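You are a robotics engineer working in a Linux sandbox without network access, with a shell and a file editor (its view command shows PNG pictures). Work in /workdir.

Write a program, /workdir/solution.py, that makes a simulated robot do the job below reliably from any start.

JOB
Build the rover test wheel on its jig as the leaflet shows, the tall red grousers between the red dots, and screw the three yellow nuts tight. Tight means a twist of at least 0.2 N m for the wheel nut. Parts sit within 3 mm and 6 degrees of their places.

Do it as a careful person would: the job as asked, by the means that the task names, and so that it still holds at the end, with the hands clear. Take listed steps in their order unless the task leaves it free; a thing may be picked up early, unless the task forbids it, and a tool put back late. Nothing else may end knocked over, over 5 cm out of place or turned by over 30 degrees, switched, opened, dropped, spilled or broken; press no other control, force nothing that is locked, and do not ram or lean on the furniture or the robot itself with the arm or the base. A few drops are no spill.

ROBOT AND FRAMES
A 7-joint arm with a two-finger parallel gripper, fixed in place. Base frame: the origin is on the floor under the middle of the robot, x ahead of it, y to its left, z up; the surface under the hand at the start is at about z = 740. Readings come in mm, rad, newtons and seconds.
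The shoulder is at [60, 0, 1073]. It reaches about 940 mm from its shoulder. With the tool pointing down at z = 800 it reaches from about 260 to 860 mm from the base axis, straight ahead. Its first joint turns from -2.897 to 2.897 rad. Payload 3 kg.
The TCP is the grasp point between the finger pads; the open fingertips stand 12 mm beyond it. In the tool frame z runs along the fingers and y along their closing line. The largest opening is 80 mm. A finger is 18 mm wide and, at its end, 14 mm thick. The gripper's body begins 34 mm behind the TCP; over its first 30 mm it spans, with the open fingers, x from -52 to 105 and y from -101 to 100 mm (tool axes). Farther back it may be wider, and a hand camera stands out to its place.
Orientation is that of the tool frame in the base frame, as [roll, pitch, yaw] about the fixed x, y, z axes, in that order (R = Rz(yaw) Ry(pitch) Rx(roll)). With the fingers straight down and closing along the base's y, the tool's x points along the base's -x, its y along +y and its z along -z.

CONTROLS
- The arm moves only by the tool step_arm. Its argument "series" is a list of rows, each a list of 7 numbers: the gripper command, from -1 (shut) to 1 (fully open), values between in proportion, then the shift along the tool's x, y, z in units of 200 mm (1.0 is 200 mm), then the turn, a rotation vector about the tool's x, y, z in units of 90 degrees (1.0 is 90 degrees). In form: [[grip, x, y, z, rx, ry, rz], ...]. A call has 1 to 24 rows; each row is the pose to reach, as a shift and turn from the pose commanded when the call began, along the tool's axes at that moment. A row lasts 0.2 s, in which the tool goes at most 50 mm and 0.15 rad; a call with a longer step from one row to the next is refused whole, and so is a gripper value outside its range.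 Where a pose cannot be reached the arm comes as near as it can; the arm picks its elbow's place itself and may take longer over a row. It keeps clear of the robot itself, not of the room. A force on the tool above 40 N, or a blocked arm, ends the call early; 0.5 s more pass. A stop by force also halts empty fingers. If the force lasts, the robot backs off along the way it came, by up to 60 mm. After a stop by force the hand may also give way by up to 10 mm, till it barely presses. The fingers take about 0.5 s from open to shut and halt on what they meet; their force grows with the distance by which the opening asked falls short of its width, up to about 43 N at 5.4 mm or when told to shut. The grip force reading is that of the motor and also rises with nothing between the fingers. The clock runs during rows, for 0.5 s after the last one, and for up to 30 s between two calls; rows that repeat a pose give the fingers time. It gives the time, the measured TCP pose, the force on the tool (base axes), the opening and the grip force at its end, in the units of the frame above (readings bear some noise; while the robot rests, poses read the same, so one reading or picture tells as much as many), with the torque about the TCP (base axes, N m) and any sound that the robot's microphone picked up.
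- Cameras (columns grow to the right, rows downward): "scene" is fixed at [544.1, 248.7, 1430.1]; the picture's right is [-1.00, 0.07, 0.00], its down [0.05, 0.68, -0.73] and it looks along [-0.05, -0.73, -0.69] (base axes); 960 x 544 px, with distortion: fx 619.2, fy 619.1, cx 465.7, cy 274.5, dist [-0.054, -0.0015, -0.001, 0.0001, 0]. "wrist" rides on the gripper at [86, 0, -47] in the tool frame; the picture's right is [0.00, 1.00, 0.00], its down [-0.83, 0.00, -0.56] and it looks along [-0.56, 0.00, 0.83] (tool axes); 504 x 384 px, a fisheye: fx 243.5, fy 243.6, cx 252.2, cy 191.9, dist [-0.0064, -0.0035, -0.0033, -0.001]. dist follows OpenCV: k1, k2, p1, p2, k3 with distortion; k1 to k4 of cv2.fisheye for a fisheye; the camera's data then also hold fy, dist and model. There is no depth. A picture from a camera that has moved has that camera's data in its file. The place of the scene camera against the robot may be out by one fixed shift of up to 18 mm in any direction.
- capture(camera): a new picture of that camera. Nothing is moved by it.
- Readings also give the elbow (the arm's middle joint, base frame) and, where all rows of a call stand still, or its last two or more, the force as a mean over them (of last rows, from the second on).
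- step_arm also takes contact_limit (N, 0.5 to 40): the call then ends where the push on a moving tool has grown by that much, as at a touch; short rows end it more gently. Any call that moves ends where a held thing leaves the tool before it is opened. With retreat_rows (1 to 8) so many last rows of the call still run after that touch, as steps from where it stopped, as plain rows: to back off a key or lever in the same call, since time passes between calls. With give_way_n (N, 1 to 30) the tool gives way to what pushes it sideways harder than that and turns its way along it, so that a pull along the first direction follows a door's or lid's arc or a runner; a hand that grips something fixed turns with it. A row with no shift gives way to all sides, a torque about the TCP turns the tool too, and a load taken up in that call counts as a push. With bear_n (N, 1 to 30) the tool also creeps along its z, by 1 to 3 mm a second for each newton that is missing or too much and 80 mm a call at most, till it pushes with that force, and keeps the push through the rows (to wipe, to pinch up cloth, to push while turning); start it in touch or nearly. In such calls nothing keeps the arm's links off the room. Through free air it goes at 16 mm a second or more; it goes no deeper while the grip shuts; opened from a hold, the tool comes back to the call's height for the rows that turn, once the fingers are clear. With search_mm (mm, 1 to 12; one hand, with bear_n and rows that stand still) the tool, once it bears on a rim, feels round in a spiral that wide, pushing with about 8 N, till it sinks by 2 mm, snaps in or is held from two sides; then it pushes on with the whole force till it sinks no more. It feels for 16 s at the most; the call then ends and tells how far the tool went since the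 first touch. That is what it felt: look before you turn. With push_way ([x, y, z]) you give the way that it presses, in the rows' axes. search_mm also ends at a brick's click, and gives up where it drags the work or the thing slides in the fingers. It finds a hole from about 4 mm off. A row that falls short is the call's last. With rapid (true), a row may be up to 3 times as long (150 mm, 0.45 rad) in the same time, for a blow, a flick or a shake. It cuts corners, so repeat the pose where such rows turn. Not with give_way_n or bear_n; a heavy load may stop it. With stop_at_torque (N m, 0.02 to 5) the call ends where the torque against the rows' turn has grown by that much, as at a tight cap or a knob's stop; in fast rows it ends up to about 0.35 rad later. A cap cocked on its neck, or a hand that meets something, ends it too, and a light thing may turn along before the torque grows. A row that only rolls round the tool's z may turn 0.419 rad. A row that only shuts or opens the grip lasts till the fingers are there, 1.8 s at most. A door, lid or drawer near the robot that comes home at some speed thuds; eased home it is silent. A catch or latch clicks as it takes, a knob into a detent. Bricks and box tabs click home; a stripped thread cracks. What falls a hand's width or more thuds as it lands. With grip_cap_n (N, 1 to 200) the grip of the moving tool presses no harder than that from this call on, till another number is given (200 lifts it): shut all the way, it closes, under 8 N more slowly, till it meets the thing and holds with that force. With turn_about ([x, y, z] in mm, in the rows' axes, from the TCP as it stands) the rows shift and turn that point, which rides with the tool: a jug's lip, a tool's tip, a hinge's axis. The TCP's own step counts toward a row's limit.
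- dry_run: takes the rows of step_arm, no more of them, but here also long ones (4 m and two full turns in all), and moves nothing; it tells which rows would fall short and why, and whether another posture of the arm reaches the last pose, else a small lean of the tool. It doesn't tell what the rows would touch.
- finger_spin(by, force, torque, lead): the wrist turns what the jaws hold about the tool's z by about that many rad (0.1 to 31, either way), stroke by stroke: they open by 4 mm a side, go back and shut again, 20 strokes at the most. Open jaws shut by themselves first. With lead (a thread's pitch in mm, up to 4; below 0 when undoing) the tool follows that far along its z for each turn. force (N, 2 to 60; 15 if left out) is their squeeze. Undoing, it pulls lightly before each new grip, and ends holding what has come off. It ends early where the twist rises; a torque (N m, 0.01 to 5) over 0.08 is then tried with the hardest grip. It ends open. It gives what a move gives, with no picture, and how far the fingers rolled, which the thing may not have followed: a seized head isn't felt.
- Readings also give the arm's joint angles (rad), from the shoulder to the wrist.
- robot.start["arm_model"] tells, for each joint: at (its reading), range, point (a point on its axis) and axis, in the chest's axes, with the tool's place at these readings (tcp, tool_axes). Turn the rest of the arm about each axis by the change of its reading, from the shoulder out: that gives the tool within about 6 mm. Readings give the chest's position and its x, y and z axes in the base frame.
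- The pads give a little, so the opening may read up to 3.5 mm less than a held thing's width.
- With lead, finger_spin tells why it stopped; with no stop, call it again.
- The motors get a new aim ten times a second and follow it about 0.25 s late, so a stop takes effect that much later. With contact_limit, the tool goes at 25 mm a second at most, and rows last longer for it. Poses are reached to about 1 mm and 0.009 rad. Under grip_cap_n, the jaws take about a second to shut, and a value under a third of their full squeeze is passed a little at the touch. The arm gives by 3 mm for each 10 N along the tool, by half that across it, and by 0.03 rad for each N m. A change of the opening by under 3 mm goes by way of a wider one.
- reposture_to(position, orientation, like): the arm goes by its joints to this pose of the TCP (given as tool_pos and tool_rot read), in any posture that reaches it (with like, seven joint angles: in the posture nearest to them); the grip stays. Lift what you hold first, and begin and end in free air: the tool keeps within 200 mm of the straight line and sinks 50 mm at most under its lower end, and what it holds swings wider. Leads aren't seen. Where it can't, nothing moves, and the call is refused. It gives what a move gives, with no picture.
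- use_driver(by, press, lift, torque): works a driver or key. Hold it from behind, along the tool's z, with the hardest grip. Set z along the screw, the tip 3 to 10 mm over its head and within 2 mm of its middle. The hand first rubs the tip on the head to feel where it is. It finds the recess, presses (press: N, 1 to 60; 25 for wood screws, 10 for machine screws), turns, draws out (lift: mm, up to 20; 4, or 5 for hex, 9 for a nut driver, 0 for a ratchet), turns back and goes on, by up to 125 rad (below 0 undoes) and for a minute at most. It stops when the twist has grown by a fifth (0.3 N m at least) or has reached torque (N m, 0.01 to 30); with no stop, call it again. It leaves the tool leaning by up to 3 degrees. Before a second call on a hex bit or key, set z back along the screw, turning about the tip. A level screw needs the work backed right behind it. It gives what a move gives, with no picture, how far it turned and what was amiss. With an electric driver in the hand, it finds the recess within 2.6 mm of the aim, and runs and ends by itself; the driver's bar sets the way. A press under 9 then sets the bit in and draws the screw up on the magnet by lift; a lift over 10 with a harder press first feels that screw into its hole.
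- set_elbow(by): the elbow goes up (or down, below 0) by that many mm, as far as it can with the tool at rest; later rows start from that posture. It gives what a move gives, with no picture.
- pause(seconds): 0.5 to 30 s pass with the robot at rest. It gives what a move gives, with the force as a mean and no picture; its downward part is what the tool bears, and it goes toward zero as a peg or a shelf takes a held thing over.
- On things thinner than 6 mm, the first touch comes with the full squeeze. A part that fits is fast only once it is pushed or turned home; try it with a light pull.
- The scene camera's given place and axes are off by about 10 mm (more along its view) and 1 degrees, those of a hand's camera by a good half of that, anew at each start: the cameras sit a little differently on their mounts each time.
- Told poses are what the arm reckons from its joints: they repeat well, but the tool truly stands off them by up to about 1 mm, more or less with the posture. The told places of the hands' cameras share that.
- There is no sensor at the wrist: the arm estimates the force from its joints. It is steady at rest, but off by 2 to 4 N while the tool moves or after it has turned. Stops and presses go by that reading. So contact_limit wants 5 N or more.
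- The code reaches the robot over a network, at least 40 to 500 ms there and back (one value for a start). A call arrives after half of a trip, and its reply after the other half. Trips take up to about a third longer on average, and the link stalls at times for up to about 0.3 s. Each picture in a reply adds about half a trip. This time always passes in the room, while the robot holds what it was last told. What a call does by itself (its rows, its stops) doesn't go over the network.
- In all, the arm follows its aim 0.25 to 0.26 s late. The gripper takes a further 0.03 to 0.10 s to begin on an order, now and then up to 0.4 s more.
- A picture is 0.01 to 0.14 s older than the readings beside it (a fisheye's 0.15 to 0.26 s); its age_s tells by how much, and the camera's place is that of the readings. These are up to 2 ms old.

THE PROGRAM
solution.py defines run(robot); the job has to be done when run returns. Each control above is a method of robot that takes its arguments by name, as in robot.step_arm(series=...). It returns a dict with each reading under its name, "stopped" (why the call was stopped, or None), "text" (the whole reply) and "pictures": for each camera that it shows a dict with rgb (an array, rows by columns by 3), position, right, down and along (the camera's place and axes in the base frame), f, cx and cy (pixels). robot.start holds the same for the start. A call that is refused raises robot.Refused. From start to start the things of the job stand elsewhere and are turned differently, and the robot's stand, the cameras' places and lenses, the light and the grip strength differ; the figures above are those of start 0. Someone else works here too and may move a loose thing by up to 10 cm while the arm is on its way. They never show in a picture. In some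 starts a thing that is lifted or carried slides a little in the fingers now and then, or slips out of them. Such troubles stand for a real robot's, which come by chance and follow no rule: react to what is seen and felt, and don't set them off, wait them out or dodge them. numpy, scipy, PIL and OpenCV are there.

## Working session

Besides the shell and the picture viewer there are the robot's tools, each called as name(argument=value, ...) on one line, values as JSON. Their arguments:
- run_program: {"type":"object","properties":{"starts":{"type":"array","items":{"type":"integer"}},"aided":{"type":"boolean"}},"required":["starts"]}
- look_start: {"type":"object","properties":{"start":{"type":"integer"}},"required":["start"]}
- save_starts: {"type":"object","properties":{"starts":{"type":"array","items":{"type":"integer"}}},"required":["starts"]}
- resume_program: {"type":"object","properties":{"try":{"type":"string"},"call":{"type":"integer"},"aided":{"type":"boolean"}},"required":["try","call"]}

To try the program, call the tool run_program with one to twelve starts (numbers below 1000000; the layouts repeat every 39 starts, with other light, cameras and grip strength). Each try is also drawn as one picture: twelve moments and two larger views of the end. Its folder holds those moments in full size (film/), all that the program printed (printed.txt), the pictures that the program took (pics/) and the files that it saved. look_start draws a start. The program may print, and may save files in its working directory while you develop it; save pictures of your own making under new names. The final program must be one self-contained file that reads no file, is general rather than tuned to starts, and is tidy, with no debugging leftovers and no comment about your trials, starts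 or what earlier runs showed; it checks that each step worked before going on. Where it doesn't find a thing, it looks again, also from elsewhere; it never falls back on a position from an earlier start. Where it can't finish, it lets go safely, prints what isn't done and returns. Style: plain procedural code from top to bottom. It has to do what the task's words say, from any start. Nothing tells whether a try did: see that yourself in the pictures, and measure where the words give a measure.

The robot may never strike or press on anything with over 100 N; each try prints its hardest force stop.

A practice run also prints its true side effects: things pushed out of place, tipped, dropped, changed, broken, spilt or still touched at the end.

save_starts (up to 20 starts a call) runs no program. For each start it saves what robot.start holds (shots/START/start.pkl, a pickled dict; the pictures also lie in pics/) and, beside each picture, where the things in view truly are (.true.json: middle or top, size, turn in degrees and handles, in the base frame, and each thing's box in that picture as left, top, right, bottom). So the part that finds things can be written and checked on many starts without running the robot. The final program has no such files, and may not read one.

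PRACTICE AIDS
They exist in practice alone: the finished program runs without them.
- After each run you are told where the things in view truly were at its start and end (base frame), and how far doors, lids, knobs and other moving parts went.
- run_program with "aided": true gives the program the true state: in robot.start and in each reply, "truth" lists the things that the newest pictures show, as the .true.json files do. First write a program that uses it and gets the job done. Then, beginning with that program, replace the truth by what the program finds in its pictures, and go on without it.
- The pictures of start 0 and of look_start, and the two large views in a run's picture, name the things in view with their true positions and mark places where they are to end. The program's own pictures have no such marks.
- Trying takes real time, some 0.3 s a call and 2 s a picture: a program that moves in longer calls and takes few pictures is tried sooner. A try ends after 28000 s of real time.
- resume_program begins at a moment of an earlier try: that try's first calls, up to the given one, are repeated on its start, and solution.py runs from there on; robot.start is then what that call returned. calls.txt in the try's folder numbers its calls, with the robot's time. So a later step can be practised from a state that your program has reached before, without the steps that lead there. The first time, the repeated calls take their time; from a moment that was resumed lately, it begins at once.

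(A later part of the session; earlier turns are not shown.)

```bash
cd /workdir && cat src/35_calibration.py src/40_arm.py src/50_stock.py
```

```text
def best_of(fits):
    return max(fits, key=lambda found: found["quality"])


def aim_point(view):
    """Where the camera's axis meets the table."""
    camera = view["camera"]
    return camera[:3, 3] + camera[:3, 2] * (TABLE - camera[2, 3]) / camera[2, 2]


def spot_jig(view, centre, radius):
    """The jig in a view whose camera is only roughly placed."""
    reach = spread(6, 6, 10, 1, 1, 4)
    plate = best_of(fit("jig", pose, [view], reach) for pose in sweep("jig", np.eye(4), [view], centre, radius, 3))
    return best_of(fit("jig", plate["pose"] @ frame(yaw=yaw), [view], reach / 2) for yaw in (0, 90, 180, 270))


def solve_mount(pose, matches):
    """Sets the hand camera's mount so that one level pose of the jig agrees with all views; returns that pose."""
    pose = frame(*pose[:2, 3], TABLE, angle_of(pose[:, 0]))
    prior = np.r_[spread(10, 10, 10, 1, 1, 1), spread(50, 50, 0.1, 0.01, 0.01, 20)]

    def errors(numbers):
        rows = [0.3 * numbers / prior]
        for match in matches:
            match["view"]["camera"] = match["view"]["tool"] @ CAMERA @ step_pose(numbers[:6])
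            rows.append(edge_errors(match, pose @ step_pose(numbers[6:])) * np.sqrt(match["weights"]))
        return np.concatenate(rows)

    numbers = least_squares(errors, np.r_[state["mount"], np.zeros(6)], x_scale=prior).x
    numbers = least_squares(errors, numbers, x_scale=prior, loss="soft_l1", f_scale=0.4).x
    state["mount"] = numbers[:6]
    return pose @ step_pose(numbers[6:])


def calibrate(views, centre):
    """Finds how the hand camera sits on its mount from views of the jig; returns the jig."""
    sights = [spot_jig(view, centre, 60) for view in views]
    jig = best_of(sights)
    sights = [s for s in sights if s["quality"] > 0.6 * jig["quality"] and misfit("jig", s["pose"], jig["pose"])[1] < 10]
    for reach in (spread(4, 4, 4, 1, 1, 2), spread(1, 1, 1, 0.2, 0.2, 0.5), spread(1, 1, 1, 0.2, 0.2, 0.5)):
        pose = solve_mount(jig["pose"], [sight["matches"][0] for sight in sights if sight["quality"] > 0.3])
        for view in views:
            mount_view(view)
        sights = [fit("jig", pose, [view], reach, effort=300 if reach[0] > 2 else 0) for view in views]
    note("mount", deg(state["mount"]), [(round(float(s["quality"]), 2), deg(s["step"])[:3].tolist()) for s in sights])  #D
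    return fit("jig", pose, views, spread(1, 1, 0, 0, 0, 1), effort=0)
# ---------------------------------------------------------------- the arm

DOWN = frame(pitch=180)
ROUND_THE_MAST = [(140, 540, 1100, 30), (185, 500, 1150, 90), (185, 130, 1330, 90), (60, 130, 1330, 60)]


def azimuth_of(point):
    return wrap(angle_of(point - SHOULDER) - 30) + 30


def wrist_of(tool):
    head = tool[:3, 3] - 207 * tool[:3, 2]
    return head + 88 * unit(np.cross(np.cross(tool[:3, 2], SHOULDER - head), tool[:3, 2]))


def stretch_of(tool):
    """Distance from the shoulder to the wrist; the straight arm spans 719 mm."""
    return norm(wrist_of(tool) - SHOULDER)


def drawn_in(tool, stretch):
    """The pose, moved toward the robot as far as it takes to keep within that stretch."""
    while stretch_of(tool) > stretch:
        tool = shifted(tool, *-3 * heading(azimuth_of(tool[:3, 3])))
    return tool


def tool_numbers(tool):
    """Position, lean from straight down as a rotation vector, the yaw at which the
    wrist is in the middle of its range, and the twist from there."""
    lean = unit(np.cross([0, 0, -1], tool[:3, 2])) * np.arccos(np.clip(-tool[2, 2], -1, 1))
    yaw = angle_of(Rotation.from_rotvec(-lean).apply(-tool[:3, 0]))
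    middle = azimuth_of(tool[:3, 3] - 207 * tool[:3, 2]) + 48
    return np.r_[tool[:3, 3], lean, middle, wrap(yaw - middle)]


def tool_from(numbers):
    return step_pose(numbers[:6]) @ frame(yaw=numbers[6] + numbers[7]) @ DOWN


def path_through(waypoints, stride=45.0, turn=0.14):
    """Poses at most stride mm and turn rad apart that turn the wrist the way it can go."""
    poses = []
    for start, end in zip(waypoints, waypoints[1:]):
        a, b = tool_numbers(start), tool_numbers(end)
        angle = norm(b[3:6] - a[3:6]) + np.radians(abs((b - a)[6:].sum()))
        count = int(max(norm(b[:3] - a[:3]) / stride, angle / turn)) + 1
        poses += [tool_from(a + (b - a) * (k + 1) / count) for k in range(count)]
    return poses


def record(reply, aim=None):
    """Keeps the readings, and the pose that the arm is told to hold, from which the next rows count."""
    roll, pitch, yaw = np.degrees(reply["tool_rot"])
    tool = frame(*reply["tool_pos"], yaw, pitch, roll)
    if aim is not None and "on the row's line" in (reply["stopped"] or ""):
        aim[:3, 3] = tool[:3, 3]
    elif reply["stopped"]:
        aim = None
    state["aim"] = aim if aim is not None and is_near(tool, aim, 4, 1) else tool.copy()
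    state.update(tool=tool, opening=reply["opening"], joints=reply["joint angles"])
    note_reply(reply)  #D
    return reply


def rows_of(steps):
    """One row for each step (a shift and a rotation vector from the present pose)."""
    return [[float(v) for v in (state["grip"] / 40 - 1, *step[:3] / 200, *step[3:] / (np.pi / 2))] for step in steps]


def send(steps, **options):
    return record(state["robot"].step_arm(series=rows_of(steps), **options), state["aim"] @ step_pose(steps[-1]))


def can_reach(*waypoints):
    """Asks the robot whether its joints allow the way through these poses."""
    steps = [step_between(state["aim"], pose) for pose in path_through([state["aim"], *waypoints], 100, 0.7)]
    try:
        return "fall short" not in state["robot"].dry_run(series=rows_of(steps))["text"]
    except state["robot"].Refused:
        return False


def move(*waypoints, stride=45.0, turn=0.14, rest=0, **options):
    """Goes through the waypoints and stays for rest rows. Tells whether nothing stopped it."""
    poses = path_through([state["aim"], *waypoints], stride, turn)
    poses += poses[-1:] * rest
    start = state["aim"]
    for first in range(0, len(poses), 22):
        batch = poses[first:first + 22]
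        reply = send([step_between(start, pose) for pose in batch], **options)
        start = batch[-1]
        if reply["stopped"] or not is_near(state["tool"], start, 8, 3):
            return False
    return True


def ease_to(tool, limit):
    """A slow move that makes up for the arm's lag and ends at a touch. Tells whether it got there."""
    state["aim"][:3, 3] = state["tool"][:3, 3]
    return move(tool, stride=5, rest=1, contact_limit=limit)


def reposture(tool):
    """Goes to the pose by the joints, with the elbow in the arm's upright plane."""
    like = [np.radians(azimuth_of(tool[:3, 3])), 0.4, 0, 1.8, 0, 1, -np.radians(tool_numbers(tool)[7] + 48)]
    try:
        record(state["robot"].reposture_to(position=tool[:3, 3].tolist(), like=[float(v) for v in like],
                                           orientation=Rotation.from_matrix(tool[:3, :3]).as_euler("xyz").tolist()))
    except state["robot"].Refused:
        note("reposture refused")  #D
        return False
    return True


def unfold(tool):
    """First move of the arm. If the forearm is hooked behind the mast on the robot's own stand,
    the hand is led back round the mast and over the shoulder."""
    if not reposture(tool) and azimuth_of(state["tool"][:3, 3]) > 100:
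        move(*[frame(*(SHOULDER + radius * heading(azimuth))[:2], height, yaw) @ DOWN
               for azimuth, radius, height, yaw in ROUND_THE_MAST])
        reposture(tool)
    move(tool, rest=1)


def set_grip(opening):
    state["grip"] = min(opening, 80.0)
    send(np.zeros((1, 6)))


def look(camera="wrist"):
    """A picture, once the arm has come to rest."""
    send(np.zeros((1, 6)))
    reply = state["robot"].capture(camera=camera)
    note_view(reply)  #D
    return make_view(reply["pictures"][camera], state["opening"])


def view_pose(point, turn, distance, lean=0.0):
    """Tool pose from which the hand camera has the point well in view; at turn 0 it looks away from the robot."""
    slant = np.radians(22)
    spot = CAMERA[:3, 3] + distance * np.array([-np.sin(slant), 0, np.cos(slant)])
    return drawn_in(frame(*point, yaw=azimuth_of(point) + turn, pitch=lean) @ DOWN @ frame(*-spot), 700)
# ---------------------------------------------------------------- finding the things
# state["things"] lists all that is known, each as a dict with kind, pose and,
# once it is part of the wheel, placed.

FOUND = 0.3                 # the least quality of a fit that counts as seeing the thing


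def things_of(kind):
    return [thing for thing in state["things"] if thing["kind"] == kind]


def all_but(thing):
    return [other for other in state["things"] if other is not thing]


def jig_pose():
    return things_of("jig")[0]["pose"]


def missing(kind):
    return COUNT.get(kind, 1) - len(things_of(kind))


def views_of(kind, pose, views):
    """The three nearest of the views that show the place."""
    body = apply(pose, MODELS[kind]["body"])
    shares = [pixels_at(view["free"], project(view, body)).mean() for view in views]
    showing = [view for view, share in zip(views, shares) if share >= 0.7 * max(shares)]
    return sorted(showing, key=lambda view: norm(view["camera"][:3, 3] - body.mean(0)))[:3]


def fit_resting(kind, pose, views, others, effort=300):
    """Fits a thing that rests near the given pose, and finds how its holes and dots are turned."""
    views = views_of(kind, pose, views)
    reach = spread(4, 4, 0.3, 0.1, 0.1, min(300 / MODELS[kind]["size"], 12))
    if kind == "nut" and abs(pose[2, 2]) > 0.99:
        reach[5] = 0
    found = fit(kind, pose, views, reach, others, effort=effort)
    if MODELS[kind]["turn"] == 120:
        poses = np.array([found["pose"] @ frame(yaw=yaw) for yaw in range(-60, 60)])
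        pose = poses[quick_score(kind, poses, views, marks_only=True).argmax()]
        found = fit(kind, pose, views, reach, others, effort=0)
    return found


def level_at(points):
    """Height of what a thing rests on at these points: the table, the board or the foot of the jig."""
    under = np.atleast_2d(points) * [1, 1, 0] + [0, 0, TABLE + 3]
    gaps = [distance_to(MODELS[plate["kind"]]["solids"], apply(inv(plate["pose"]), under))
            for plate in things_of("board") + things_of("jig")]
    return TABLE + 6 * (np.min(gaps, axis=0) < -2)


def gap_under(kind, pose):
    points = apply(pose, MODELS[kind]["hull"])
    return (points[:, 2] - level_at(points)).min()


def fit_leaning(kind, pose, views, others):
    """Like fit_resting, but the thing may be propped up by something."""
    flat = fit_resting(kind, pose, views, others, effort=60)
    pose = fit(kind, flat["pose"], views, spread(2, 2, 4, 9, 9, 4), others, effort=100)["pose"]
    gap = gap_under(kind, pose)
    propped = fit_resting(kind, shifted(pose, z=-gap if gap < 2 else 0), views, others, effort=0)
    is_flat = gap_under(kind, flat["pose"]) > -1 and flat["quality"] > 0.9 * propped["quality"]
    return flat if is_flat else propped


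def overlaps(thing, other):
    body = apply(inv(other["pose"]) @ thing["pose"], MODELS[thing["kind"]]["body"])
    return other["kind"] != "clip" and (distance_to(MODELS[other["kind"]]["solids"], body) < 0).mean() > 0.25


def is_new(found, quality):
    return found["quality"] > quality and not any(overlaps(found, other) for other in state["things"])


def add_best(kind, fits):
    """Takes the best of the fits into the known things, as long as things of the kind are missing."""
    for found in sorted(fits, key=lambda found: -found["quality"]):
        if missing(kind) and found["kind"] == kind and is_new(found, FOUND):
            state["things"].append(dict(kind=kind, pose=found["pose"], placed=False))
            note("found", desc(found))  #D


def search(kind, views, centre, radius):
    """Looks for the missing things of a kind, upright on the table or on the board."""
    if not missing(kind):
        return
    poses = [pose for height in ((0, 6) if MODELS[kind]["size"] < 40 else (0,)) for pose in
             sweep(kind, shifted(MODELS[kind]["rests"][0], z=height), views, centre, radius, missing(kind) + 1)
             if kind not in COUNT or level_at(middle_of(kind, pose))[0] == TABLE + height]
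    add_best(kind, [fit_resting(kind, pose, views, state["things"]) for pose in poses])


def search_clips(views):
    """Looks for grousers in the clips of the parts board."""
    for board in things_of("board"):
        ways = [pose @ np.array(CLIPS) for pose in twins("board", board["pose"])]
        clips = max(ways, key=lambda poses: sum(quick_score(kind, poses, views).sum() for kind in LENGTH))
        state["things"] += [dict(kind="clip", pose=pose, placed=False) for pose in clips]
        fits = [best_of(fit_resting(kind, pose, views, state["things"]) for kind in LENGTH) for pose in clips]
        for kind in LENGTH:
            add_best(kind, fits)


def take_stock(views):
    centre = jig_pose()[:3, 3]
    for kind in ("leaflet", "rim", "keeper", "flange", "board"):
        search(kind, views, centre, 400)
    search_clips(views)
    search("nut", views, centre, 400)


def blanked(view, colour):
    """The view without the edges and the colour that the known things account for."""
    known = np.zeros(view["free"].shape, np.uint8)
    for thing in state["things"]:
        may_bear = thing["kind"] in ("jig", "board", "flange", "rim", "keeper")
        places = project(view, apply(thing["pose"], MODELS[thing["kind"]]["hull" if may_bear else "skin"]))
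        column, row = np.clip(places + 0.5, 0, np.array(known.shape[::-1]) - 1).astype(int).T
        known[row, column] = 1
    rest = 1 - cv2.dilate(known, np.ones((5, 5), np.uint8))
    tint = {colour: colour_map(view, colour) * rest} if colour else {}
    return dict(view, field=view["field"] * rest[..., None], **tint)


def scour(kind, views, centre, radius, likely):
    """Fits, the best first, of an unknown thing that lies any way up within radius of centre
    (low down, or on top of the wheel, as centre is) or stands in one of the likely poses."""
    views = [blanked(view, MODELS[kind]["colour"]) for view in views]
    poses = []
    for rest in MODELS[kind]["rests"]:
        aloft = centre[2] - TABLE - middle_of(kind, rest)[2] + np.arange(-12, 13, 6)
        for height in (0, 6) if centre[2] < TABLE + 60 else aloft:
            poses += sweep(kind, shifted(rest, z=height), views, centre, radius, 3 if radius > 30 else 1)
    poses = np.array([fit(kind, pose, views, spread(5, 5, 0, 0, 0, 8), effort=40)["pose"] for pose in poses])
    poses = poses[np.argsort(-quick_score(kind, poses, views))[:6]]
    fits = [fit_leaning(kind, pose, views, state["things"]) for pose in poses]
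    fits += [fit_resting(kind, pose, views, state["things"], effort=0)
             for pose in likely if norm((middle_of(kind, pose) - centre)[:2]) < radius]
    return sorted(fits, key=lambda found: -found["quality"])
```

```bash
cd /workdir && cat src/60_plan.py src/80_run.py
```

```text
# ---------------------------------------------------------------- choosing grips and places

def grouser_grips(length):
    """By the blade, from back to tip, and, for one that lies, from end to end."""
    return ([((23, 0, 40), heading(90), 3, 0), ((23, 0, 40), heading(-90), 3, 2.5)]
            + [((length / 2, 0, z), heading(a), length, dislike)
               for a in (0, 180) for z, dislike in ((44, 4), (37, 4.5), (22.5, 5))]
            + [((x, 0, 22.5), (0, 0, side), 45, 4) for side in (-1, 1) for x in (4, length - 7)])


# Each grip: point for the TCP, closing line, width, and how little it is liked.
GRIPS = {
    "flange": [((0, 0, 23), heading(a), 27.5, 0) for a in range(0, 120, 15)],
    "rim": [((-51.7, 0, 46), heading(a), 16.7, 0) for a in (0, 180)],
    "keeper": [((0, 0, 19.2), heading(a), 25, 0) for a in range(0, 120, 15)],
    "nut": [((0, 0, 26), heading(0), 25, 0), ((0, 0, 20), heading(0), 25, 1)],
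    **{kind: grouser_grips(length) for kind, length in LENGTH.items()},
}
# The way from the first touch to the seat, and how much of it a part may slide down by itself.
DEPTH = {"flange": STUD_TOP - FLANGE_SEAT, "rim": STUD_TOP - RIM_SEAT, "keeper": STUD_TOP - KEEPER_SEAT,
         "nut": STUD_TOP - THREAD_START, "tall": 45.0, "low": 45.0}
SLIDE = {"flange": 50, "rim": 20, "keeper": 6, "nut": 0, "tall": 33, "low": 33}
PLAY = 13.0                 # the fingers open this much wider than the grip, or half of it where room is short
FINGERS = skin_of(hand_solids(0.1)[:6], 2.5)
BODY = skin_of(hand_solids(0.1)[6:], 7)
WRIST = skin_of([("tube", 0, 0, 0, 70, -70, -70)], 8)


def is_on_jig(kind, pose):
    return norm((middle_of(kind, pose) - jig_pose()[:3, 3])[:2]) < 75


def height_maps(things):
    """Heights of the table and the things on a 1 mm grid about the jig, widened by several margins."""
    heights = np.full((1200, 1200), TABLE, np.float32)
    for thing in things:
        points = apply(thing["pose"], MODELS[thing["kind"]]["skin"])
        column, row = np.clip(points[:, :2] - jig_pose()[:2, 3] + 600.5, 0, 1199).astype(int).T
        np.maximum.at(heights, (row, column), points[:, 2].astype(np.float32))
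    return {margin: cv2.dilate(heights, cv2.getStructuringElement(cv2.MORPH_ELLIPSE, (2 * margin + 1,) * 2))
            for margin in (1, 4, 12)}


def depth_in(heights, points):
    return (pixels_at(heights, points[:, :2] - jig_pose()[:2, 3] + 600) - points[:, 2]).max()


def rise_of(tool, opening, maps, margins=(1, 4)):
    """How much higher the hand has to be to clear everything."""
    fingers = FINGERS + np.sign(FINGERS) * [0, opening / 2, 0]
    return max(depth_in(maps[margins[0]], apply(tool, fingers)) + 0.5,
               depth_in(maps[margins[1]], apply(tool, BODY)) + 3, depth_in(maps[12], WRIST + wrist_of(tool)))


def strain_of(tool, slack=0):
    """How little the arm likes a pose."""
    numbers, stretch = tool_numbers(tool), stretch_of(tool)
    lean = np.degrees(norm(numbers[3:6]))
    if stretch > 712 + slack or lean > 66 + slack:
        return np.inf
    outward = np.degrees(np.arcsin(tool[:3, 2] @ heading(azimuth_of(tool[:3, 3]))))
    return (lean / 10 + max(0, abs(numbers[7]) - 135 + lean) / 12 + max(0, stretch - 695) / 8
            + max(0, outward - (stretch - 350) / 7) / 10)


def seats_for(kind):
    """The places on the wheel that still lack a part of the kind."""
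    if kind in LENGTH:
        seats = [rim["pose"] @ frame(yaw=a) @ frame(SLOT_BACK, 0, SLOT_FLOOR) for rim in things_of("rim")
                 for a in range(0, 360, 40) if (a % 120 == 0) == (kind == "tall")]
    elif kind == "nut":
        seats = [jig_pose() @ frame(yaw=a) @ frame(STUD_RADIUS, 0, THREAD_START) for a in (0, 120, 240)]
    else:
        seats = [jig_pose() @ frame(z=STUD_TOP - DEPTH[kind])]
    return [seat for seat in seats if not any(
        thing["placed"] and misfit(kind, thing["pose"], seat)[0] < 15 for thing in things_of(kind))]


def seat_near(kind, pose):
    return min((twin for seat in seats_for(kind) for twin in twins(kind, seat)),
               key=lambda twin: norm(step_between(twin, pose) * [1, 1, 1, 30, 30, 30]))


def free_spots(thing, maps):
    """The roomiest places of the table between the things of the job, not too far from the thing."""
    room = cv2.distanceTransform((maps[1] < TABLE + 2).astype(np.uint8), cv2.DIST_L2, 3)
    spots = []
    for x, y in itertools.product(range(-300, 301, 30), repeat=2):
        spot = jig_pose()[:3, 3] + [x, y, 0]
        is_inside = cv2.pointPolygonTest(state["ground"], spot[:2], False) > 0
        if is_inside and room[y + 600, x + 600] > MODELS[thing["kind"]]["size"]:
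            awkward = max(0, abs(norm((spot - SHOULDER)[:2]) - 570) - 100)
            spots.append((awkward - min(room[y + 600, x + 600], 100) + norm(spot - thing["pose"][:3, 3]) / 5, *spot))
    return [np.array(spot[1:]) for spot in sorted(spots)[:3]]


def places_for(thing, maps):
    """For each way that the thing can rest, the upright one first, a list of such poses on the table."""
    kind, spots = thing["kind"], free_spots(thing, maps)
    rests = [shifted(rest, *-middle_of(kind, rest)[:2]) for rest in MODELS[kind]["rests"]]
    return [[frame(*spot, yaw) @ rest for spot in spots for yaw in range(0, 360, 30)] for rest in rests]


def plan_put(kind, hold, opening, goals, maps, slack=0, bound=np.inf, via=()):
    """Cost and goal for a thing that has the pose hold in the tool frame; no goal if none is cheaper than bound."""
    best = bound, None
    if not goals:
        return best
    fall = SLIDE[kind] if is_on_jig(kind, goals[0]) else 15 * (tilt_of(goals[0]) > 60)
    turns = sorted(twins(kind, np.eye(4)), key=lambda turn: (goals[0] @ turn @ inv(hold))[2, 2])
    poses = [goal @ turn for goal in goals for turn in (turns if is_on_jig(kind, goal) else turns[:1])]
    for strain, pose in sorted(((strain_of(pose @ inv(hold), slack), pose) for pose in poses), key=lambda pair: pair[0]):
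        if strain >= best[0]:
            break
        rise = max(0.0, rise_of(pose @ inv(hold), opening, maps))
        if rise <= fall + slack and strain + rise / 10 < best[0] and can_reach(*via, pose @ inv(hold)):
            best = strain + rise / 10 - 0.2, pose
    return best


def grips_on(thing):
    """Cost, tool pose and width of each way to take the thing, the likeliest first."""
    kind, grips = thing["kind"], []
    for pose in twins(kind, thing["pose"]):
        for point, direction, width, dislike in GRIPS[kind]:
            across = pose[:3, :3] @ direction
            if abs(across[2]) > 0.35 or kind in LENGTH and pose[2, 2] < -0.7:
                continue
            if abs(across[2]) < 0.2 and tilt_of(pose) > 60:
                across = unit(across * [1, 1, 0])
            down = unit(across * across[2] - [0, 0, 1])
            upright = frame(*apply(pose, point)[0])
            upright[:3, :3] = np.column_stack([np.cross(across, down), across, down])
            detour = norm(step_between(state["aim"], upright)[3:]) / 10
            for lean in range(-50, 51, 5):
                tool = upright @ frame(pitch=lean)
                grips.append((dislike + detour + strain_of(tool), tool, width))
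    return sorted(grips, key=lambda grip: grip[0])


def bites(kind, hold, width):
    """Whether both pads get hold of the thing, and nothing else of the hand meets it."""
    points = apply(hold, MODELS[kind]["skin"])
    x, y, z = points.T
    y = y[(abs(x) < 8.3) & (z < 11.3) & (abs(y) < width / 2 + 20)]
    return len(y) and abs(np.ptp(y) - width) < 1.5 and distance_to(hand_solids(width)[6:], points[::5]).min() > 2


def plan_pick(thing, goals, maps):
    """Tool pose, width and opening of the best grip by which the thing can be brought to a goal, or None."""
    kind, best_cost, best = thing["kind"], np.inf, None
    shallowest = 5 if any(is_on_jig(kind, goal) for goal in goals) else 20
    for (cost, tool, width), play in itertools.product(grips_on(thing), (PLAY, PLAY / 2)):
        if cost >= best_cost:
            break
        rise = max(0.0, rise_of(tool, width + play, maps))
        tool = shifted(tool, z=rise)
        hold = inv(tool) @ thing["pose"]
        if rise <= shallowest and all(bites(kind, shifted(hold, *slip * tool[:3, :3].T @ unit(tool[:3, 0] * [1, 1, 0])), width)
                                      for slip in (-3, 3)):
            cost += rise / 3 + (PLAY - play) / 4 + np.clip(rise_of(tool, width + play, maps, (4, 12)), 0, 1)
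            strain, goal = plan_put(kind, hold, width + play, goals, maps, bound=best_cost - cost, via=[tool])
            if goal is not None:
                best_cost, best = cost + strain, (tool, width, width + play)
    note("plan", desc(thing), "cost %.1f" % best_cost, best and np.array([*best[1:], np.degrees(np.arcsin(best[0][2, 0])), tool_numbers(best[0])[7], stretch_of(best[0])]).round())  #D
    return best
# ---------------------------------------------------------------- the job

def look_at(point, *stands):
    """Views of a point; each stand is the turn, distance and lean of one view."""
    views = []
    for stand in stands:
        pose = view_pose(point, *stand)
        state["grip"] = 80.0
        if state["things"]:
            travel(shifted(pose, z=max(0, rise_of(pose, 80, height_maps(state["things"]), (12, 12)) + 10)))
        else:
            move(pose, rest=1)
        views.append(look())
    return views


def look_round(point, distance):
    """Three views of a point, from where the wheel doesn't hide it."""
    toward = angle_of(jig_pose()[:3, 3] - point) - azimuth_of(point)
    turns = sorted((toward - 85, toward, toward + 85), key=lambda turn: wrap(turn - 48))
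    if tool_numbers(state["aim"])[7] > wrap(turns[1] - 48):
        turns.reverse()
    return look_at(point, *[(turn, distance) for turn in turns])


def find_work():
    """Finds the jig, calibrates the hand camera on it and finds all the other things."""
    scene = make_view(state["robot"].start["pictures"]["scene"], 80)
    centre = np.r_[spot_jig(scene, aim_point(scene), 500)["pose"][:2, 3], TABLE]
    unfold(view_pose(centre, 0, 340))
    views = [look()]
    centre = np.r_[spot_jig(views[0], centre, 120)["pose"][:2, 3], TABLE + 30]
    views += look_at(centre, (-85, 220), (0, 200, 20), (90, 220), (175, 250))
    jig = calibrate(views, centre)
    note(desc(jig))  #D
    state["things"] = [dict(kind="jig", pose=jig["pose"], placed=True)]
    search("leaflet", views, centre, 400)
    views += look_at(sweep("board", np.eye(4), views, centre, 400, 1)[0][:3, 3], (90, 240), (20, 260))
    take_stock(views)
    for kind in COUNT:
        hunt(kind, all_places())
    feet = np.vstack([apply(thing["pose"], MODELS[thing["kind"]]["hull"]) for thing in state["things"]])
    state["ground"] = cv2.convexHull(feet[feet[:, 2] < TABLE + 10, :2].astype(np.float32))


def all_places():
    """Middles of patches that cover the table round the jig, and the top of the wheel."""
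    jig = jig_pose()[:3, 3]
    ring = ((200, 120), (200, 240), (200, 180), (200, 60), (200, 300), (110, 0))
    return [jig + radius * heading(azimuth_of(jig) + angle) for radius, angle in ring] + [jig + [0, 0, 103]]


def hunt(kind, places):
    """Looks about these places for the missing things of a kind, and takes a closer look at what may be one."""
    likely = seats_for(kind) + [clip["pose"] for clip in things_of("clip") if kind in LENGTH]
    size = MODELS[kind]["size"]
    for place in places:
        if not missing(kind):
            return
        leads = scour(kind, look_round(place, 240), place, 150 if place[2] < TABLE + 60 else 70, likely)
        note("leads", [desc(lead) for lead in leads[:3]])  #D
        spots, fits = [], []
        for lead in leads:
            spot = middle_of(kind, lead["pose"])
            if missing(kind) and len(spots) < 3 and is_new(lead, 0.8 * FOUND) and all(norm(spot - s) > size for s in spots):
                spots.append(spot)
                fits += scour(kind, look_round(spot, 110 + 1.5 * size), spot, 20, likely)[:1]
                note("close", desc(fits[-1]), "pitch %.0f" % np.degrees(np.arcsin(-fits[-1]["pose"][2, 0])))  #D
                add_best(kind, [found for found in fits if found["quality"] > 1.5 * FOUND])
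        add_best(kind, fits)


def height_over(seat, thing, views):
    """Fits a part that was let go on the wheel, and tells how far it stands over its seat."""
    kind, half = thing["kind"], DEPTH[thing["kind"]] / 2
    home = fit(kind, seat, views, spread(0.7, 0.7, 0.7, 0.3, 0.3, 1.5), all_but(thing), effort=0)
    high = fit(kind, shifted(seat, z=half), views, spread(0.7, 0.7, half, 2, 2, 2), all_but(thing))
    found = high if high["quality"] > 1.1 * home["quality"] else home
    height = (middle_of(kind, found["pose"]) - middle_of(kind, seat))[2]
    note("seated?", kind, "home %.2f" % home["quality"], deg(home["step"])[:3], "high %.2f" % high["quality"], deg(step_between(seat, high["pose"])), "-> %.1f mm" % height)  #D
    thing["pose"] = found["pose"]
    return height if found["quality"] > FOUND else np.inf


def is_seated(thing, seat):
    """Looks, if need be from more sides, whether a part has reached its seat."""
    if height_over(seat, thing, [look()]) > 2 and height_over(seat, thing, look_round(seat[:3, 3], 190)) > 2:
        return False
    if thing["kind"] != "rim":
        thing["pose"] = seat
    return True


def finish(thing, seat):
    """Makes sure of a part that was let go at its seat, with the open fingers still round it."""
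    is_fast = True
    if thing["kind"] == "nut":
        is_fast = screw_on(thing)
        seat = shifted(seat, z=NUT_SEAT - THREAD_START)
    move(shifted(state["aim"], z=50), stride=15)
    thing["placed"] = is_seated(thing, seat) and is_fast


def advance(thing):
    """One go at putting a loose part on the wheel, or, where no grip serves for that, at standing
    or laying it on a better place. Tells whether there was a way to try."""
    kind, origin = thing["kind"], thing["pose"]
    maps = height_maps(all_but(thing))
    choices = [seats_for(kind)] + places_for(thing, maps)
    grip = plan_pick(thing, choices[0], maps)
    while not grip and len(choices) > 1:
        choices.pop(0)
        grip = plan_pick(thing, choices[0], maps)
    if not grip:
        return False
    if pick_up(thing, *grip):
        if is_on_jig(kind, choices[0][0]):
            choices.pop(0)
            if insert():
                let_go()
                finish(thing, seat_near(kind, thing["pose"]))
                return True
        goal = set_down(choices + [[origin]])
        let_go()
        if goal is not None:
            thing["pose"] = goal
    move(shifted(state["aim"], z=50), stride=15)
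    return True


def build(kind):
    """Puts all parts of a kind on the wheel, fallen ones first. Tells whether they all sit."""
    for _ in range(COUNT[kind] + 20):
        if state["lost"] is not None:
            place, state["lost"] = np.r_[state["lost"][:2], TABLE], None
            hunt(kind, [place] + all_places()[-1:] * int(norm(place - jig_pose()[:3, 3]) < 110))
        if all(thing["placed"] for thing in things_of(kind)):
            hunt(kind, all_places())
        loose = [thing for thing in things_of(kind) if not thing["placed"]]
        loose.sort(key=lambda thing: norm((thing["pose"] - jig_pose())[:3, 3]) + 500 * abs(thing["pose"][2, 2]))
        note("=====", [desc(thing) for thing in loose[:1]])  #D
        straighten_arm()
        if not any(advance(thing) for thing in loose):
            break
    return not seats_for(kind)


def run(robot):
    mounted = told_camera(robot.start["pictures"]["wrist"]) @ inv(CAMERA)
    state.update(robot=robot, grip=80.0, mount=np.zeros(6), things=[], held=None, lost=None,
                 camera_shift=mounted[:3, 3] - robot.start["tool_pos"])
    record(robot.start)
    find_work()
    for kind in COUNT:
        if not build(kind):
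            print("Not done:", NAMES[kind])
            if kind not in LENGTH:
                break
    look_at(jig_pose()[:3, 3] + [0, 0, 70], (50, 220))
```

```bash
cd /workdir && cat src/70_handling.py; cat dev/debug.py dev/x_drop.py dev/build.py dev/ed.py dev/S.py dev/L.sh
```

```text
# ---------------------------------------------------------------- handling the parts
# state["held"] is the thing in the fingers, state["hold"] its pose in the tool frame,
# state["width"] its width there and state["loose"] the opening that frees it.

def way_to(goal):
    """Poses from here to the goal, all within reach; a grouser is led round the wheel, not over it."""
    way = [state["aim"], goal]
    if is_near(*way, 60, 20):
        return way
    berth = 100 if state["held"] and state["held"]["kind"] in LENGTH else 0
    for _ in range(3):
        for k in range(len(way) - 1, 0, -1):
            pose = tool_from((tool_numbers(way[k - 1]) + tool_numbers(way[k])) / 2)
            outward = (pose - jig_pose())[:2, 3]
            way.insert(k, shifted(pose, *unit(outward) * max(0, berth - norm(outward))))
    return [way[0]] + [drawn_in(pose, 712) for pose in way[1:-1]] + [goal]


def travel(goal):
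    """Goes up, across and down to the pose, no higher than it takes to clear all that is known."""
    held = state["held"]
    maps = height_maps(all_but(held))
    way = way_to(goal)
    top = max(TABLE + 75, state["aim"][2, 3], goal[2, 3])
    for pose in path_through(way, 12):
        top = max(top, pose[2, 3] + rise_of(pose, max(state["opening"], state["grip"]), maps, (12, 12)) + 8)
        if held:
            load = apply(pose @ state["hold"], MODELS[held["kind"]]["skin"][::7])
            top = max(top, pose[2, 3] + depth_in(maps[12], load) + 12)
    way = [shifted(pose, z=top - pose[2, 3]) for pose in way]
    return move(way[0], *way, goal, stride=35, turn=0.148, rest=1)


def straighten_arm():
    """Brings the elbow back up when it has swung far to one side."""
    if abs(state["joints"][2]) > 0.7:
        numbers = tool_numbers(state["aim"]) * [1, 1, 0, 0, 0, 0, 1, 0.7] + [0, 0, TABLE + 230, 0, 0, 0, 0, 0]
        travel(drawn_in(tool_from(numbers), 650))
        reposture(state["aim"])


def forget(thing):
    """Strikes off a thing that is no longer where it was, so that it is looked for there."""
    state["things"], state["lost"] = all_but(thing), middle_of(thing["kind"], thing["pose"])
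    note("LOST", desc(thing))  #D


def confirm(thing, views):
    """Fits a loose thing anew where it was last seen. Tells whether the last view still shows it there."""
    found = fit_resting(thing["kind"], thing["pose"], views, all_but(thing))
    shares = [fit(thing["kind"], found["pose"], [view], spread(0.3, 0.3, 0.3, 0, 0, 0), all_but(thing), effort=0)["quality"]
              for view in views]
    note("confirm", desc(found), np.round(shares, 2), deg(step_between(thing["pose"], found["pose"]))[[0, 1, 2, 5]])  #D
    if shares[-1] < 0.8 * FOUND:
        forget(thing)
        return False
    thing["pose"] = found["pose"]
    return True


def pick_up(thing, tool, width, opening):
    """Takes a loose thing by the planned grip, with two looks on the way down. Tells whether it is held."""
    planned, hold = thing["pose"], inv(tool) @ thing["pose"]
    state["grip"] = opening
    if not travel(shifted(tool, z=75)):
        return False
    lies_flat = thing["kind"] in LENGTH and abs(planned[2, 1]) > 0.9
    views = []
    for height in (28, -2 * lies_flat):
        views.append(look())
        if not confirm(thing, views) or not is_near(thing["pose"], planned, 8, 8):
            return False
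        tool = thing["pose"] @ inv(hold)
        ease_to(shifted(tool, z=height), 7)
    note("at grip", deg(step_between(tool, state["tool"])))  #D
    if is_near(state["tool"], tool, 3.5, 3):
        set_grip(0)
        if abs(state["opening"] - width + 0.6) < 1.7:
            error = step_between(state["tool"], tool)
            state.update(held=thing, width=width, loose=opening, hold=shifted(hold, x=error[0], z=error[2]))
            return True
        set_grip(opening)
    forget(thing)
    return False


def is_holding():
    return state["opening"] > state["width"] / 3


def gauge_hold(view):
    """Measures how the held thing sits in the fingers: as it was taken, slid down, or moved in some other way."""
    kind, tool = state["held"]["kind"], view["tool"]
    plumb = tool @ frame(pitch=np.degrees(np.arctan2(-tool[2, 0], -tool[2, 2])))
    guesses = ((spread(0.8, 0.5, 0.8, 0.7, 1.5, 0.7), 0, 1.7), (spread(0.8, 0.5, 12, 0.7, 3, 0.7), 200, 1.4),
               (spread(7, 0.5, 10, 1, 20, 1), 300, 1.0))
    fits = [(fit(kind, tool @ state["hold"], [view], reach, pivot=plumb, effort=effort), odds)
            for reach, effort, odds in guesses]
    found = max(fits, key=lambda pair: pair[0]["quality"] * pair[1])[0]
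    note("hold", *["%s%.2f %s" % ("*" * (f is found), f["quality"], deg(f["step"])[[0, 1, 2, 4]].round(1)) for f, _ in fits])  #D
    state["hold"] = inv(tool) @ found["pose"]


def let_go():
    """Opens the fingers; a thing that has left them before is lost."""
    thing, state["held"] = state["held"], None
    thing["pose"] = state["tool"] @ state["hold"]
    if not is_holding():
        forget(thing)
    set_grip(state["loose"])


def refit_rim(view):
    """The rim has a little play on the studs."""
    rim = things_of("rim")[0]
    found = fit("rim", rim["pose"], [view], spread(0.5, 0.5, 0.1, 0.05, 0.05, 0.7), all_but(rim), effort=0)
    note("rim", "%.2f" % found["quality"], deg(found["step"])[[0, 1, 5]])  #D
    if found["quality"] > FOUND:
        rim["pose"] = found["pose"]


def feel_for_hole():
    reply = send(np.zeros((2, 6)), bear_n=5, search_mm=3, push_way=(-state["aim"][2, :3]).tolist())
    return "sank" in (reply["stopped"] or "")


def push_in(tool, depth, rise):
    """Lowers the held part from over its seat, where the hand would have the pose tool, till it is
    rise over it. Where it meets an edge, it feels for the hole. Tells whether it went in."""
    def height():
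        return state["tool"][2, 3] - tool[2, 3]

    enough = max(rise + 2, depth / 2)
    ease_to(shifted(tool, z=depth + 4), 8)
    note("over", deg(step_between(shifted(tool, z=depth + 4), state["tool"])), "rise %.1f" % rise)  #D
    is_free = is_holding() and ease_to(shifted(tool, z=max(depth - 8, rise)), 7)
    for _ in range(3):
        if not is_holding() or not is_free and (height() < enough or not feel_for_hole()) or height() < rise + 1.5:
            break
        is_free = move(shifted(state["aim"], z=rise - height()), stride=5, contact_limit=14)
    note("in", (state["tool"] - tool)[:3, 3].round(2))  #D
    return height() < enough


def insert():
    """Brings the held part to its seat, as far down as the hand can go with it. Tells whether it went in."""
    thing, kind = state["held"], state["held"]["kind"]
    maps = height_maps(all_but(thing))
    seat = plan_put(kind, state["hold"], state["loose"], seats_for(kind), maps, slack=3)[1]
    for _ in range(4):
        if seat is None or not travel(shifted(seat @ inv(state["hold"]), z=DEPTH[kind] + 16)):
            break
        view = look()
        if not is_holding():
            break
        gauge_hold(view)
        if kind in LENGTH:
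            thing["pose"] = state["tool"] @ state["hold"]
            refit_rim(view)
            seat = seat_near(kind, seat)
        tool = seat @ inv(state["hold"])
        if is_near(state["aim"], shifted(tool, z=DEPTH[kind] + 16), 9, 4):
            if push_in(tool, DEPTH[kind], max(0.0, rise_of(tool, state["loose"], maps))):
                return True
            note("BLOCKED")  #D
            ease_to(shifted(state["tool"], z=tool[2, 3] + DEPTH[kind] + 6 - state["tool"][2, 3]), 30)
    return False


def set_down(choices):
    """Puts the held thing down in a pose from the first list of choices that serves."""
    kind = state["held"]["kind"]
    maps = height_maps(all_but(state["held"]))
    for goals in choices:
        goal = plan_put(kind, state["hold"], state["loose"], goals, maps, slack=3)[1] if is_holding() else None
        if goal is not None and travel(shifted(goal @ inv(state["hold"]), z=25)):
            gauge_hold(look())
            tool = goal @ inv(state["hold"])
            if strain_of(tool, 8) < np.inf:
                ease_to(shifted(tool, z=max(rise_of(tool, state["loose"], maps) - 2, -1.5)), 6)
                return goal
    return None


def roll(angle, lead=0.0, **options):
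    """Turns the hand about its own axis. Tells whether nothing stopped it."""
    turns = np.radians(np.linspace(0, angle, int(abs(angle) / 23) + 2)[1:])
    return not send([np.r_[0, 0, lead * turn / (2 * np.pi), 0, 0, turn] for turn in turns], **options)["stopped"]


def over_nut(nut, height, twist):
    """Tool pose in line with the nut's stud, for a nut whose foot is at that height on the jig."""
    studs = apply(jig_pose(), np.array([STUD_RADIUS * heading(a) + [0, 0, height + 28] for a in (0, 120, 240)]))
    stud = min(studs, key=lambda point: norm(point - nut["pose"][:3, 3]))
    return frame(*stud, yaw=azimuth_of(stud) + 48 + twist) @ DOWN


def tighten():
    """Turns the nut between the fingers till it takes the torque. Tells whether it did."""
    for _ in range(3):
        reply = record(state["robot"].finger_spin(by=4 * np.pi, force=60, torque=TORQUE, lead=PITCH))
        if reply["stopped"]:
            break
    set_grip(25 + PLAY)
    return "rose to the torque" in (reply["stopped"] or "")


def screw_on(nut):
    """Runs a nut that rests on its thread, between the open fingers, down with the wrist and tightens it."""
    twist = tool_numbers(state["aim"])[7]
    move(over_nut(nut, THREAD_START, twist))
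    roll(twist - 140)
    ease_to(over_nut(nut, THREAD_START, 140), 10)
    for _ in range(7):
        set_grip(0)
        is_running = state["opening"] > 20 and roll(280, PITCH, stop_at_torque=0.25)
        set_grip(34)
        if not is_running:
            break
        roll(-280)
    return tighten()


import time as _time
np.set_printoptions(precision=2, suppress=True, linewidth=250)
_DBG = dict(t=0.0, n=0, t0=_time.time())
_SKIP = ('t', 'tool_pos', 'tool_rot', 'contact_force', 'torque', 'opening', 'grasp_force', 'stopped', 'text', 'pictures',
         'truth', 'joint angles', 'elbow', 'chest position', 'chest axes', 'mean force', 'arm_model',
         "joints allow a turn about the tool's z of")


def note(*a):
    with open('log.txt', 'a') as f:
        print('[%d %.1f %.0f]' % (_DBG['n'], _DBG['t'], _time.time() - _DBG['t0']), *a, file=f)


def desc(t):
    if t is None:
        return 'None'
    p = t['pose']
    return '%s %s yaw %.1f tilt %.1f q %.2f' % (t['kind'], middle_of(t['kind'], p).round(2), angle_of(p[:, 0]), tilt_of(p), t.get('quality', 0))


def deg(step):
    return np.r_[step[:3], np.degrees(step[3:])].round(2)


def note_reply(r):
    if 'arm_model' not in r:
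        _DBG['n'] += 1
    _DBG['t'] = r['t']
    note('    .', r['tool_pos'], 'F', r['contact_force'], 'op', r['opening'], r['grasp_force'], 'q', np.round(r['joint angles'], 1), (r['stopped'] or '')[:160],
         {k: v for k, v in r.items() if k not in _SKIP and not k.startswith('stopped')} or '')


def note_view(r):
    import pickle
    _DBG['n'] += 1
    with open('views.pkl', 'ab') as f:
        pickle.dump(dict(n=_DBG['n'], truth=r.get('truth'), **{k: x for k, x in state.items() if k != 'robot'}), f)
    seen = _DBG.setdefault('truth', [])
    first = _DBG['n'] < 4
    for t in r.get('truth') or []:
        if not any(o['name'] == t['name'] and norm(np.subtract(o['centre'], t['centre'])) < 1.9 and abs(o['tilt'] - t['tilt']) < 3 for o in seen):
            seen.append(t)
            if not first:
                note('  TRUE', t['name'], t['centre'], 'yaw', t['yaw'], 'tilt', t['tilt'], 'in tool', apply(inv(state['tool']), np.array(t['centre']))[0].round(1))
_move = move
_budget = dict(tall=1, low=2, nut=1)
def move(*w, **o):
    h = state['held']
    if h and o.get('stride') == 35 and len(w) > 6 and _budget.get(h['kind'], 0) > 0 and h['pose'][2, 3] > 744 and tilt_of(h['pose']) < 5:
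        _budget[h['kind']] -= 1
        rng = np.random.default_rng(int(abs(h['pose'][0, 3] * 1000)))
        k = rng.integers(3, len(w) - 1)
        _move(*w[:k], stride=35, turn=0.148)
        note('PRACTICE DROP', h['kind'], k, len(w))
        set_grip(state['width'] + 20)
        set_grip(0)
        return False
    return _move(*w, **o)
import glob,sys,re
final='final' in sys.argv
extra=[a for a in sys.argv[1:] if a.endswith('.py')]
text=''.join(open(f).read().rstrip('\n')+'\n\n\n' for f in sorted(glob.glob('/workdir/src/*.py')))
if final:
    text=''.join(l for l in text.splitlines(True) if not l.rstrip().endswith('#D')).rstrip('\n')+'\n'
else:
    text+=open('/workdir/dev/debug.py').read()
    for e in extra: text+='\n\n'+open(e).read()
compile(text,'s','exec')
open('/workdir/solution.py','w').write(text)
print(len(text.splitlines()),'lines')
def sub(p,a,b):
    p='/workdir/src/'+p if '/' not in p else p
    s=open(p).read(); assert s.count(a)==1,(p,a,s.count(a)); open(p,'w').write(s.replace(a,b))

def rep(p,name,new):
    import re
    p='/workdir/src/'+p; s=open(p).read()
    m=re.search(r'^def '+name+r'\(.*?(?=\n\n\n|\Z)',s,re.S|re.M); assert m,name
    open(p,'w').write((s[:m.start()]+new.strip('\n')+s[m.end():]).replace('\n'*6,'\n'*3).rstrip('\n')+'\n')
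"""S.py run [from to]: one line per go"""
import sys,re
run=sys.argv[1]; a=int(sys.argv[2]) if len(sys.argv)>2 else 0; b=int(sys.argv[3]) if len(sys.argv)>3 else 10**9
out=[];cur=None
def r1(s): return re.sub(r'\s+',' ',re.sub(r'-?\d+\.\d*',lambda m:'%.0f'%float(m.group()),s)).replace('[ ','[').replace(' ]',']')
for l in open(f'/workdir/runs/{run}/log.txt',errors='ignore'):
    m=re.match(r'\[(\d+) ([\d.]+) \d+\] (.*)',l)
    if not m: continue
    n=int(m[1]); s=m[3].strip()
    if not a<=n<=b: continue
    if s.startswith('=====') or cur is None:
        k=re.search(r"'(\w+) (\[.*?\]).*tilt ([\d.]+)",s)
        cur=['%d %s'%(n,'%s%s t%s'%(k[1],r1(k[2]),r1(k[3])) if k else '-')]; out.append(cur)
    def add(x):
        if cur[-1]!=x: cur.append(x)
    if s.startswith('plan'): add('P'+r1(s.split('cost')[1]).replace(' inf None','-')+' '*(len(cur)%2))
    elif s.startswith('confirm'):
        q=float(re.search(r' q ([\d.]+)',s)[1]); last=float(re.search(r'q [\d.]+ \[(.*?)\]',s)[1].split()[-1])
        if min(q,last)<.4: add('conf%.2f/%.2f'%(q,last))
    elif s.startswith('hold'):
        qs=re.findall(r'(\*?)(\d\.\d\d) (\[.*?\])',s)
        if not qs[0][0] or float(qs[0][1])<.4: add('hold '+' '.join(x+q+(r1(d) if x else '') for x,q,d in qs))
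    elif s.startswith('at grip'):
        v=[float(x) for x in re.findall(r'-?\d+\.\d*',s)]
        if max(map(abs,v))>1.9: add('!'+r1(s))
    elif s.startswith('seated'):
        h=float(re.search(r'-> (-?[\d.]+)',s)[1]); q=float(re.search(r'home ([\d.]+)',s)[1]); add('seat%.2f/%.1f'%(q,h) if h>1.2 or q<.4 else 'ok')
    elif s.startswith(('LOST','BLOCKED','PRACTICE','DRAG')): add(s.split()[0])
    elif s.startswith('leads'): add('leads'+str(re.findall(r'q ([\d.]+)',s)[:1])[2:-2])
    elif s.startswith('close'): k=re.search(r'(\[.*?\]).*tilt ([\d.]+) q ([\d.]+) pitch (.*)',s); add('close%s t%s p%s q%s'%(r1(k[1]),r1(k[2]),k[4],k[3]))
    elif s.startswith('TRUE'):
        k=re.search(r'TRUE (\w+ \w+) (\[.*?\]).*tilt (\d+) in tool \[(.*)\]',s)
        if k and max(abs(float(x)) for x in k[4].split())>60 and float(k[2][1:-1].split(',')[2])<790 and 'tin' not in k[1] and not ('hub' in k[1] and '782' in k[2]) and 'leaf' not in k[1] and 'board' not in k[1]: add('T:%s%s t%s'%(k[1][:4],r1(k[2]).replace(',',''),k[3]))
    elif s.startswith('.'):
        for key,tag in (('passed its limit','FORCE'),('left the tool','SLIP'),('reach','REACH'),('short','SHORT'),('blocked','ARMBLOCK'),('sank','sank')):
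            if key in s: add(tag+(str(n) if tag in('FORCE','SLIP','ARMBLOCK') else ''))
plain=0
for c in out:
    if c[0].endswith(' -'): c[:]=[x for x in c if not x.startswith('T:')]
    if len(c)==1: continue
    if len(c)==3 and c[2]=='ok' and '-v' not in sys.argv: plain+=1; continue
    print(re.sub(' +',' ',' '.join(c))[:420])
print('plain',plain)
#!/bin/bash
# L.sh run from to
awk -v a=$2 -v b=$3 '{n=substr($1,2)+0; if(n>=a&&n<=b)print}' /workdir/runs/$1/log.txt | sed -E 's/^\[([0-9]+) [0-9.]+ [0-9]+\]/\1/; s/ q \[[^]]*\]//; s/  */ /g; s/stopped in row ([0-9]+): the force on the tool changed by as much as was asked[^{]*/TOUCH r\1 /; s/, / /g' | cut -c1-${4:-200}
```

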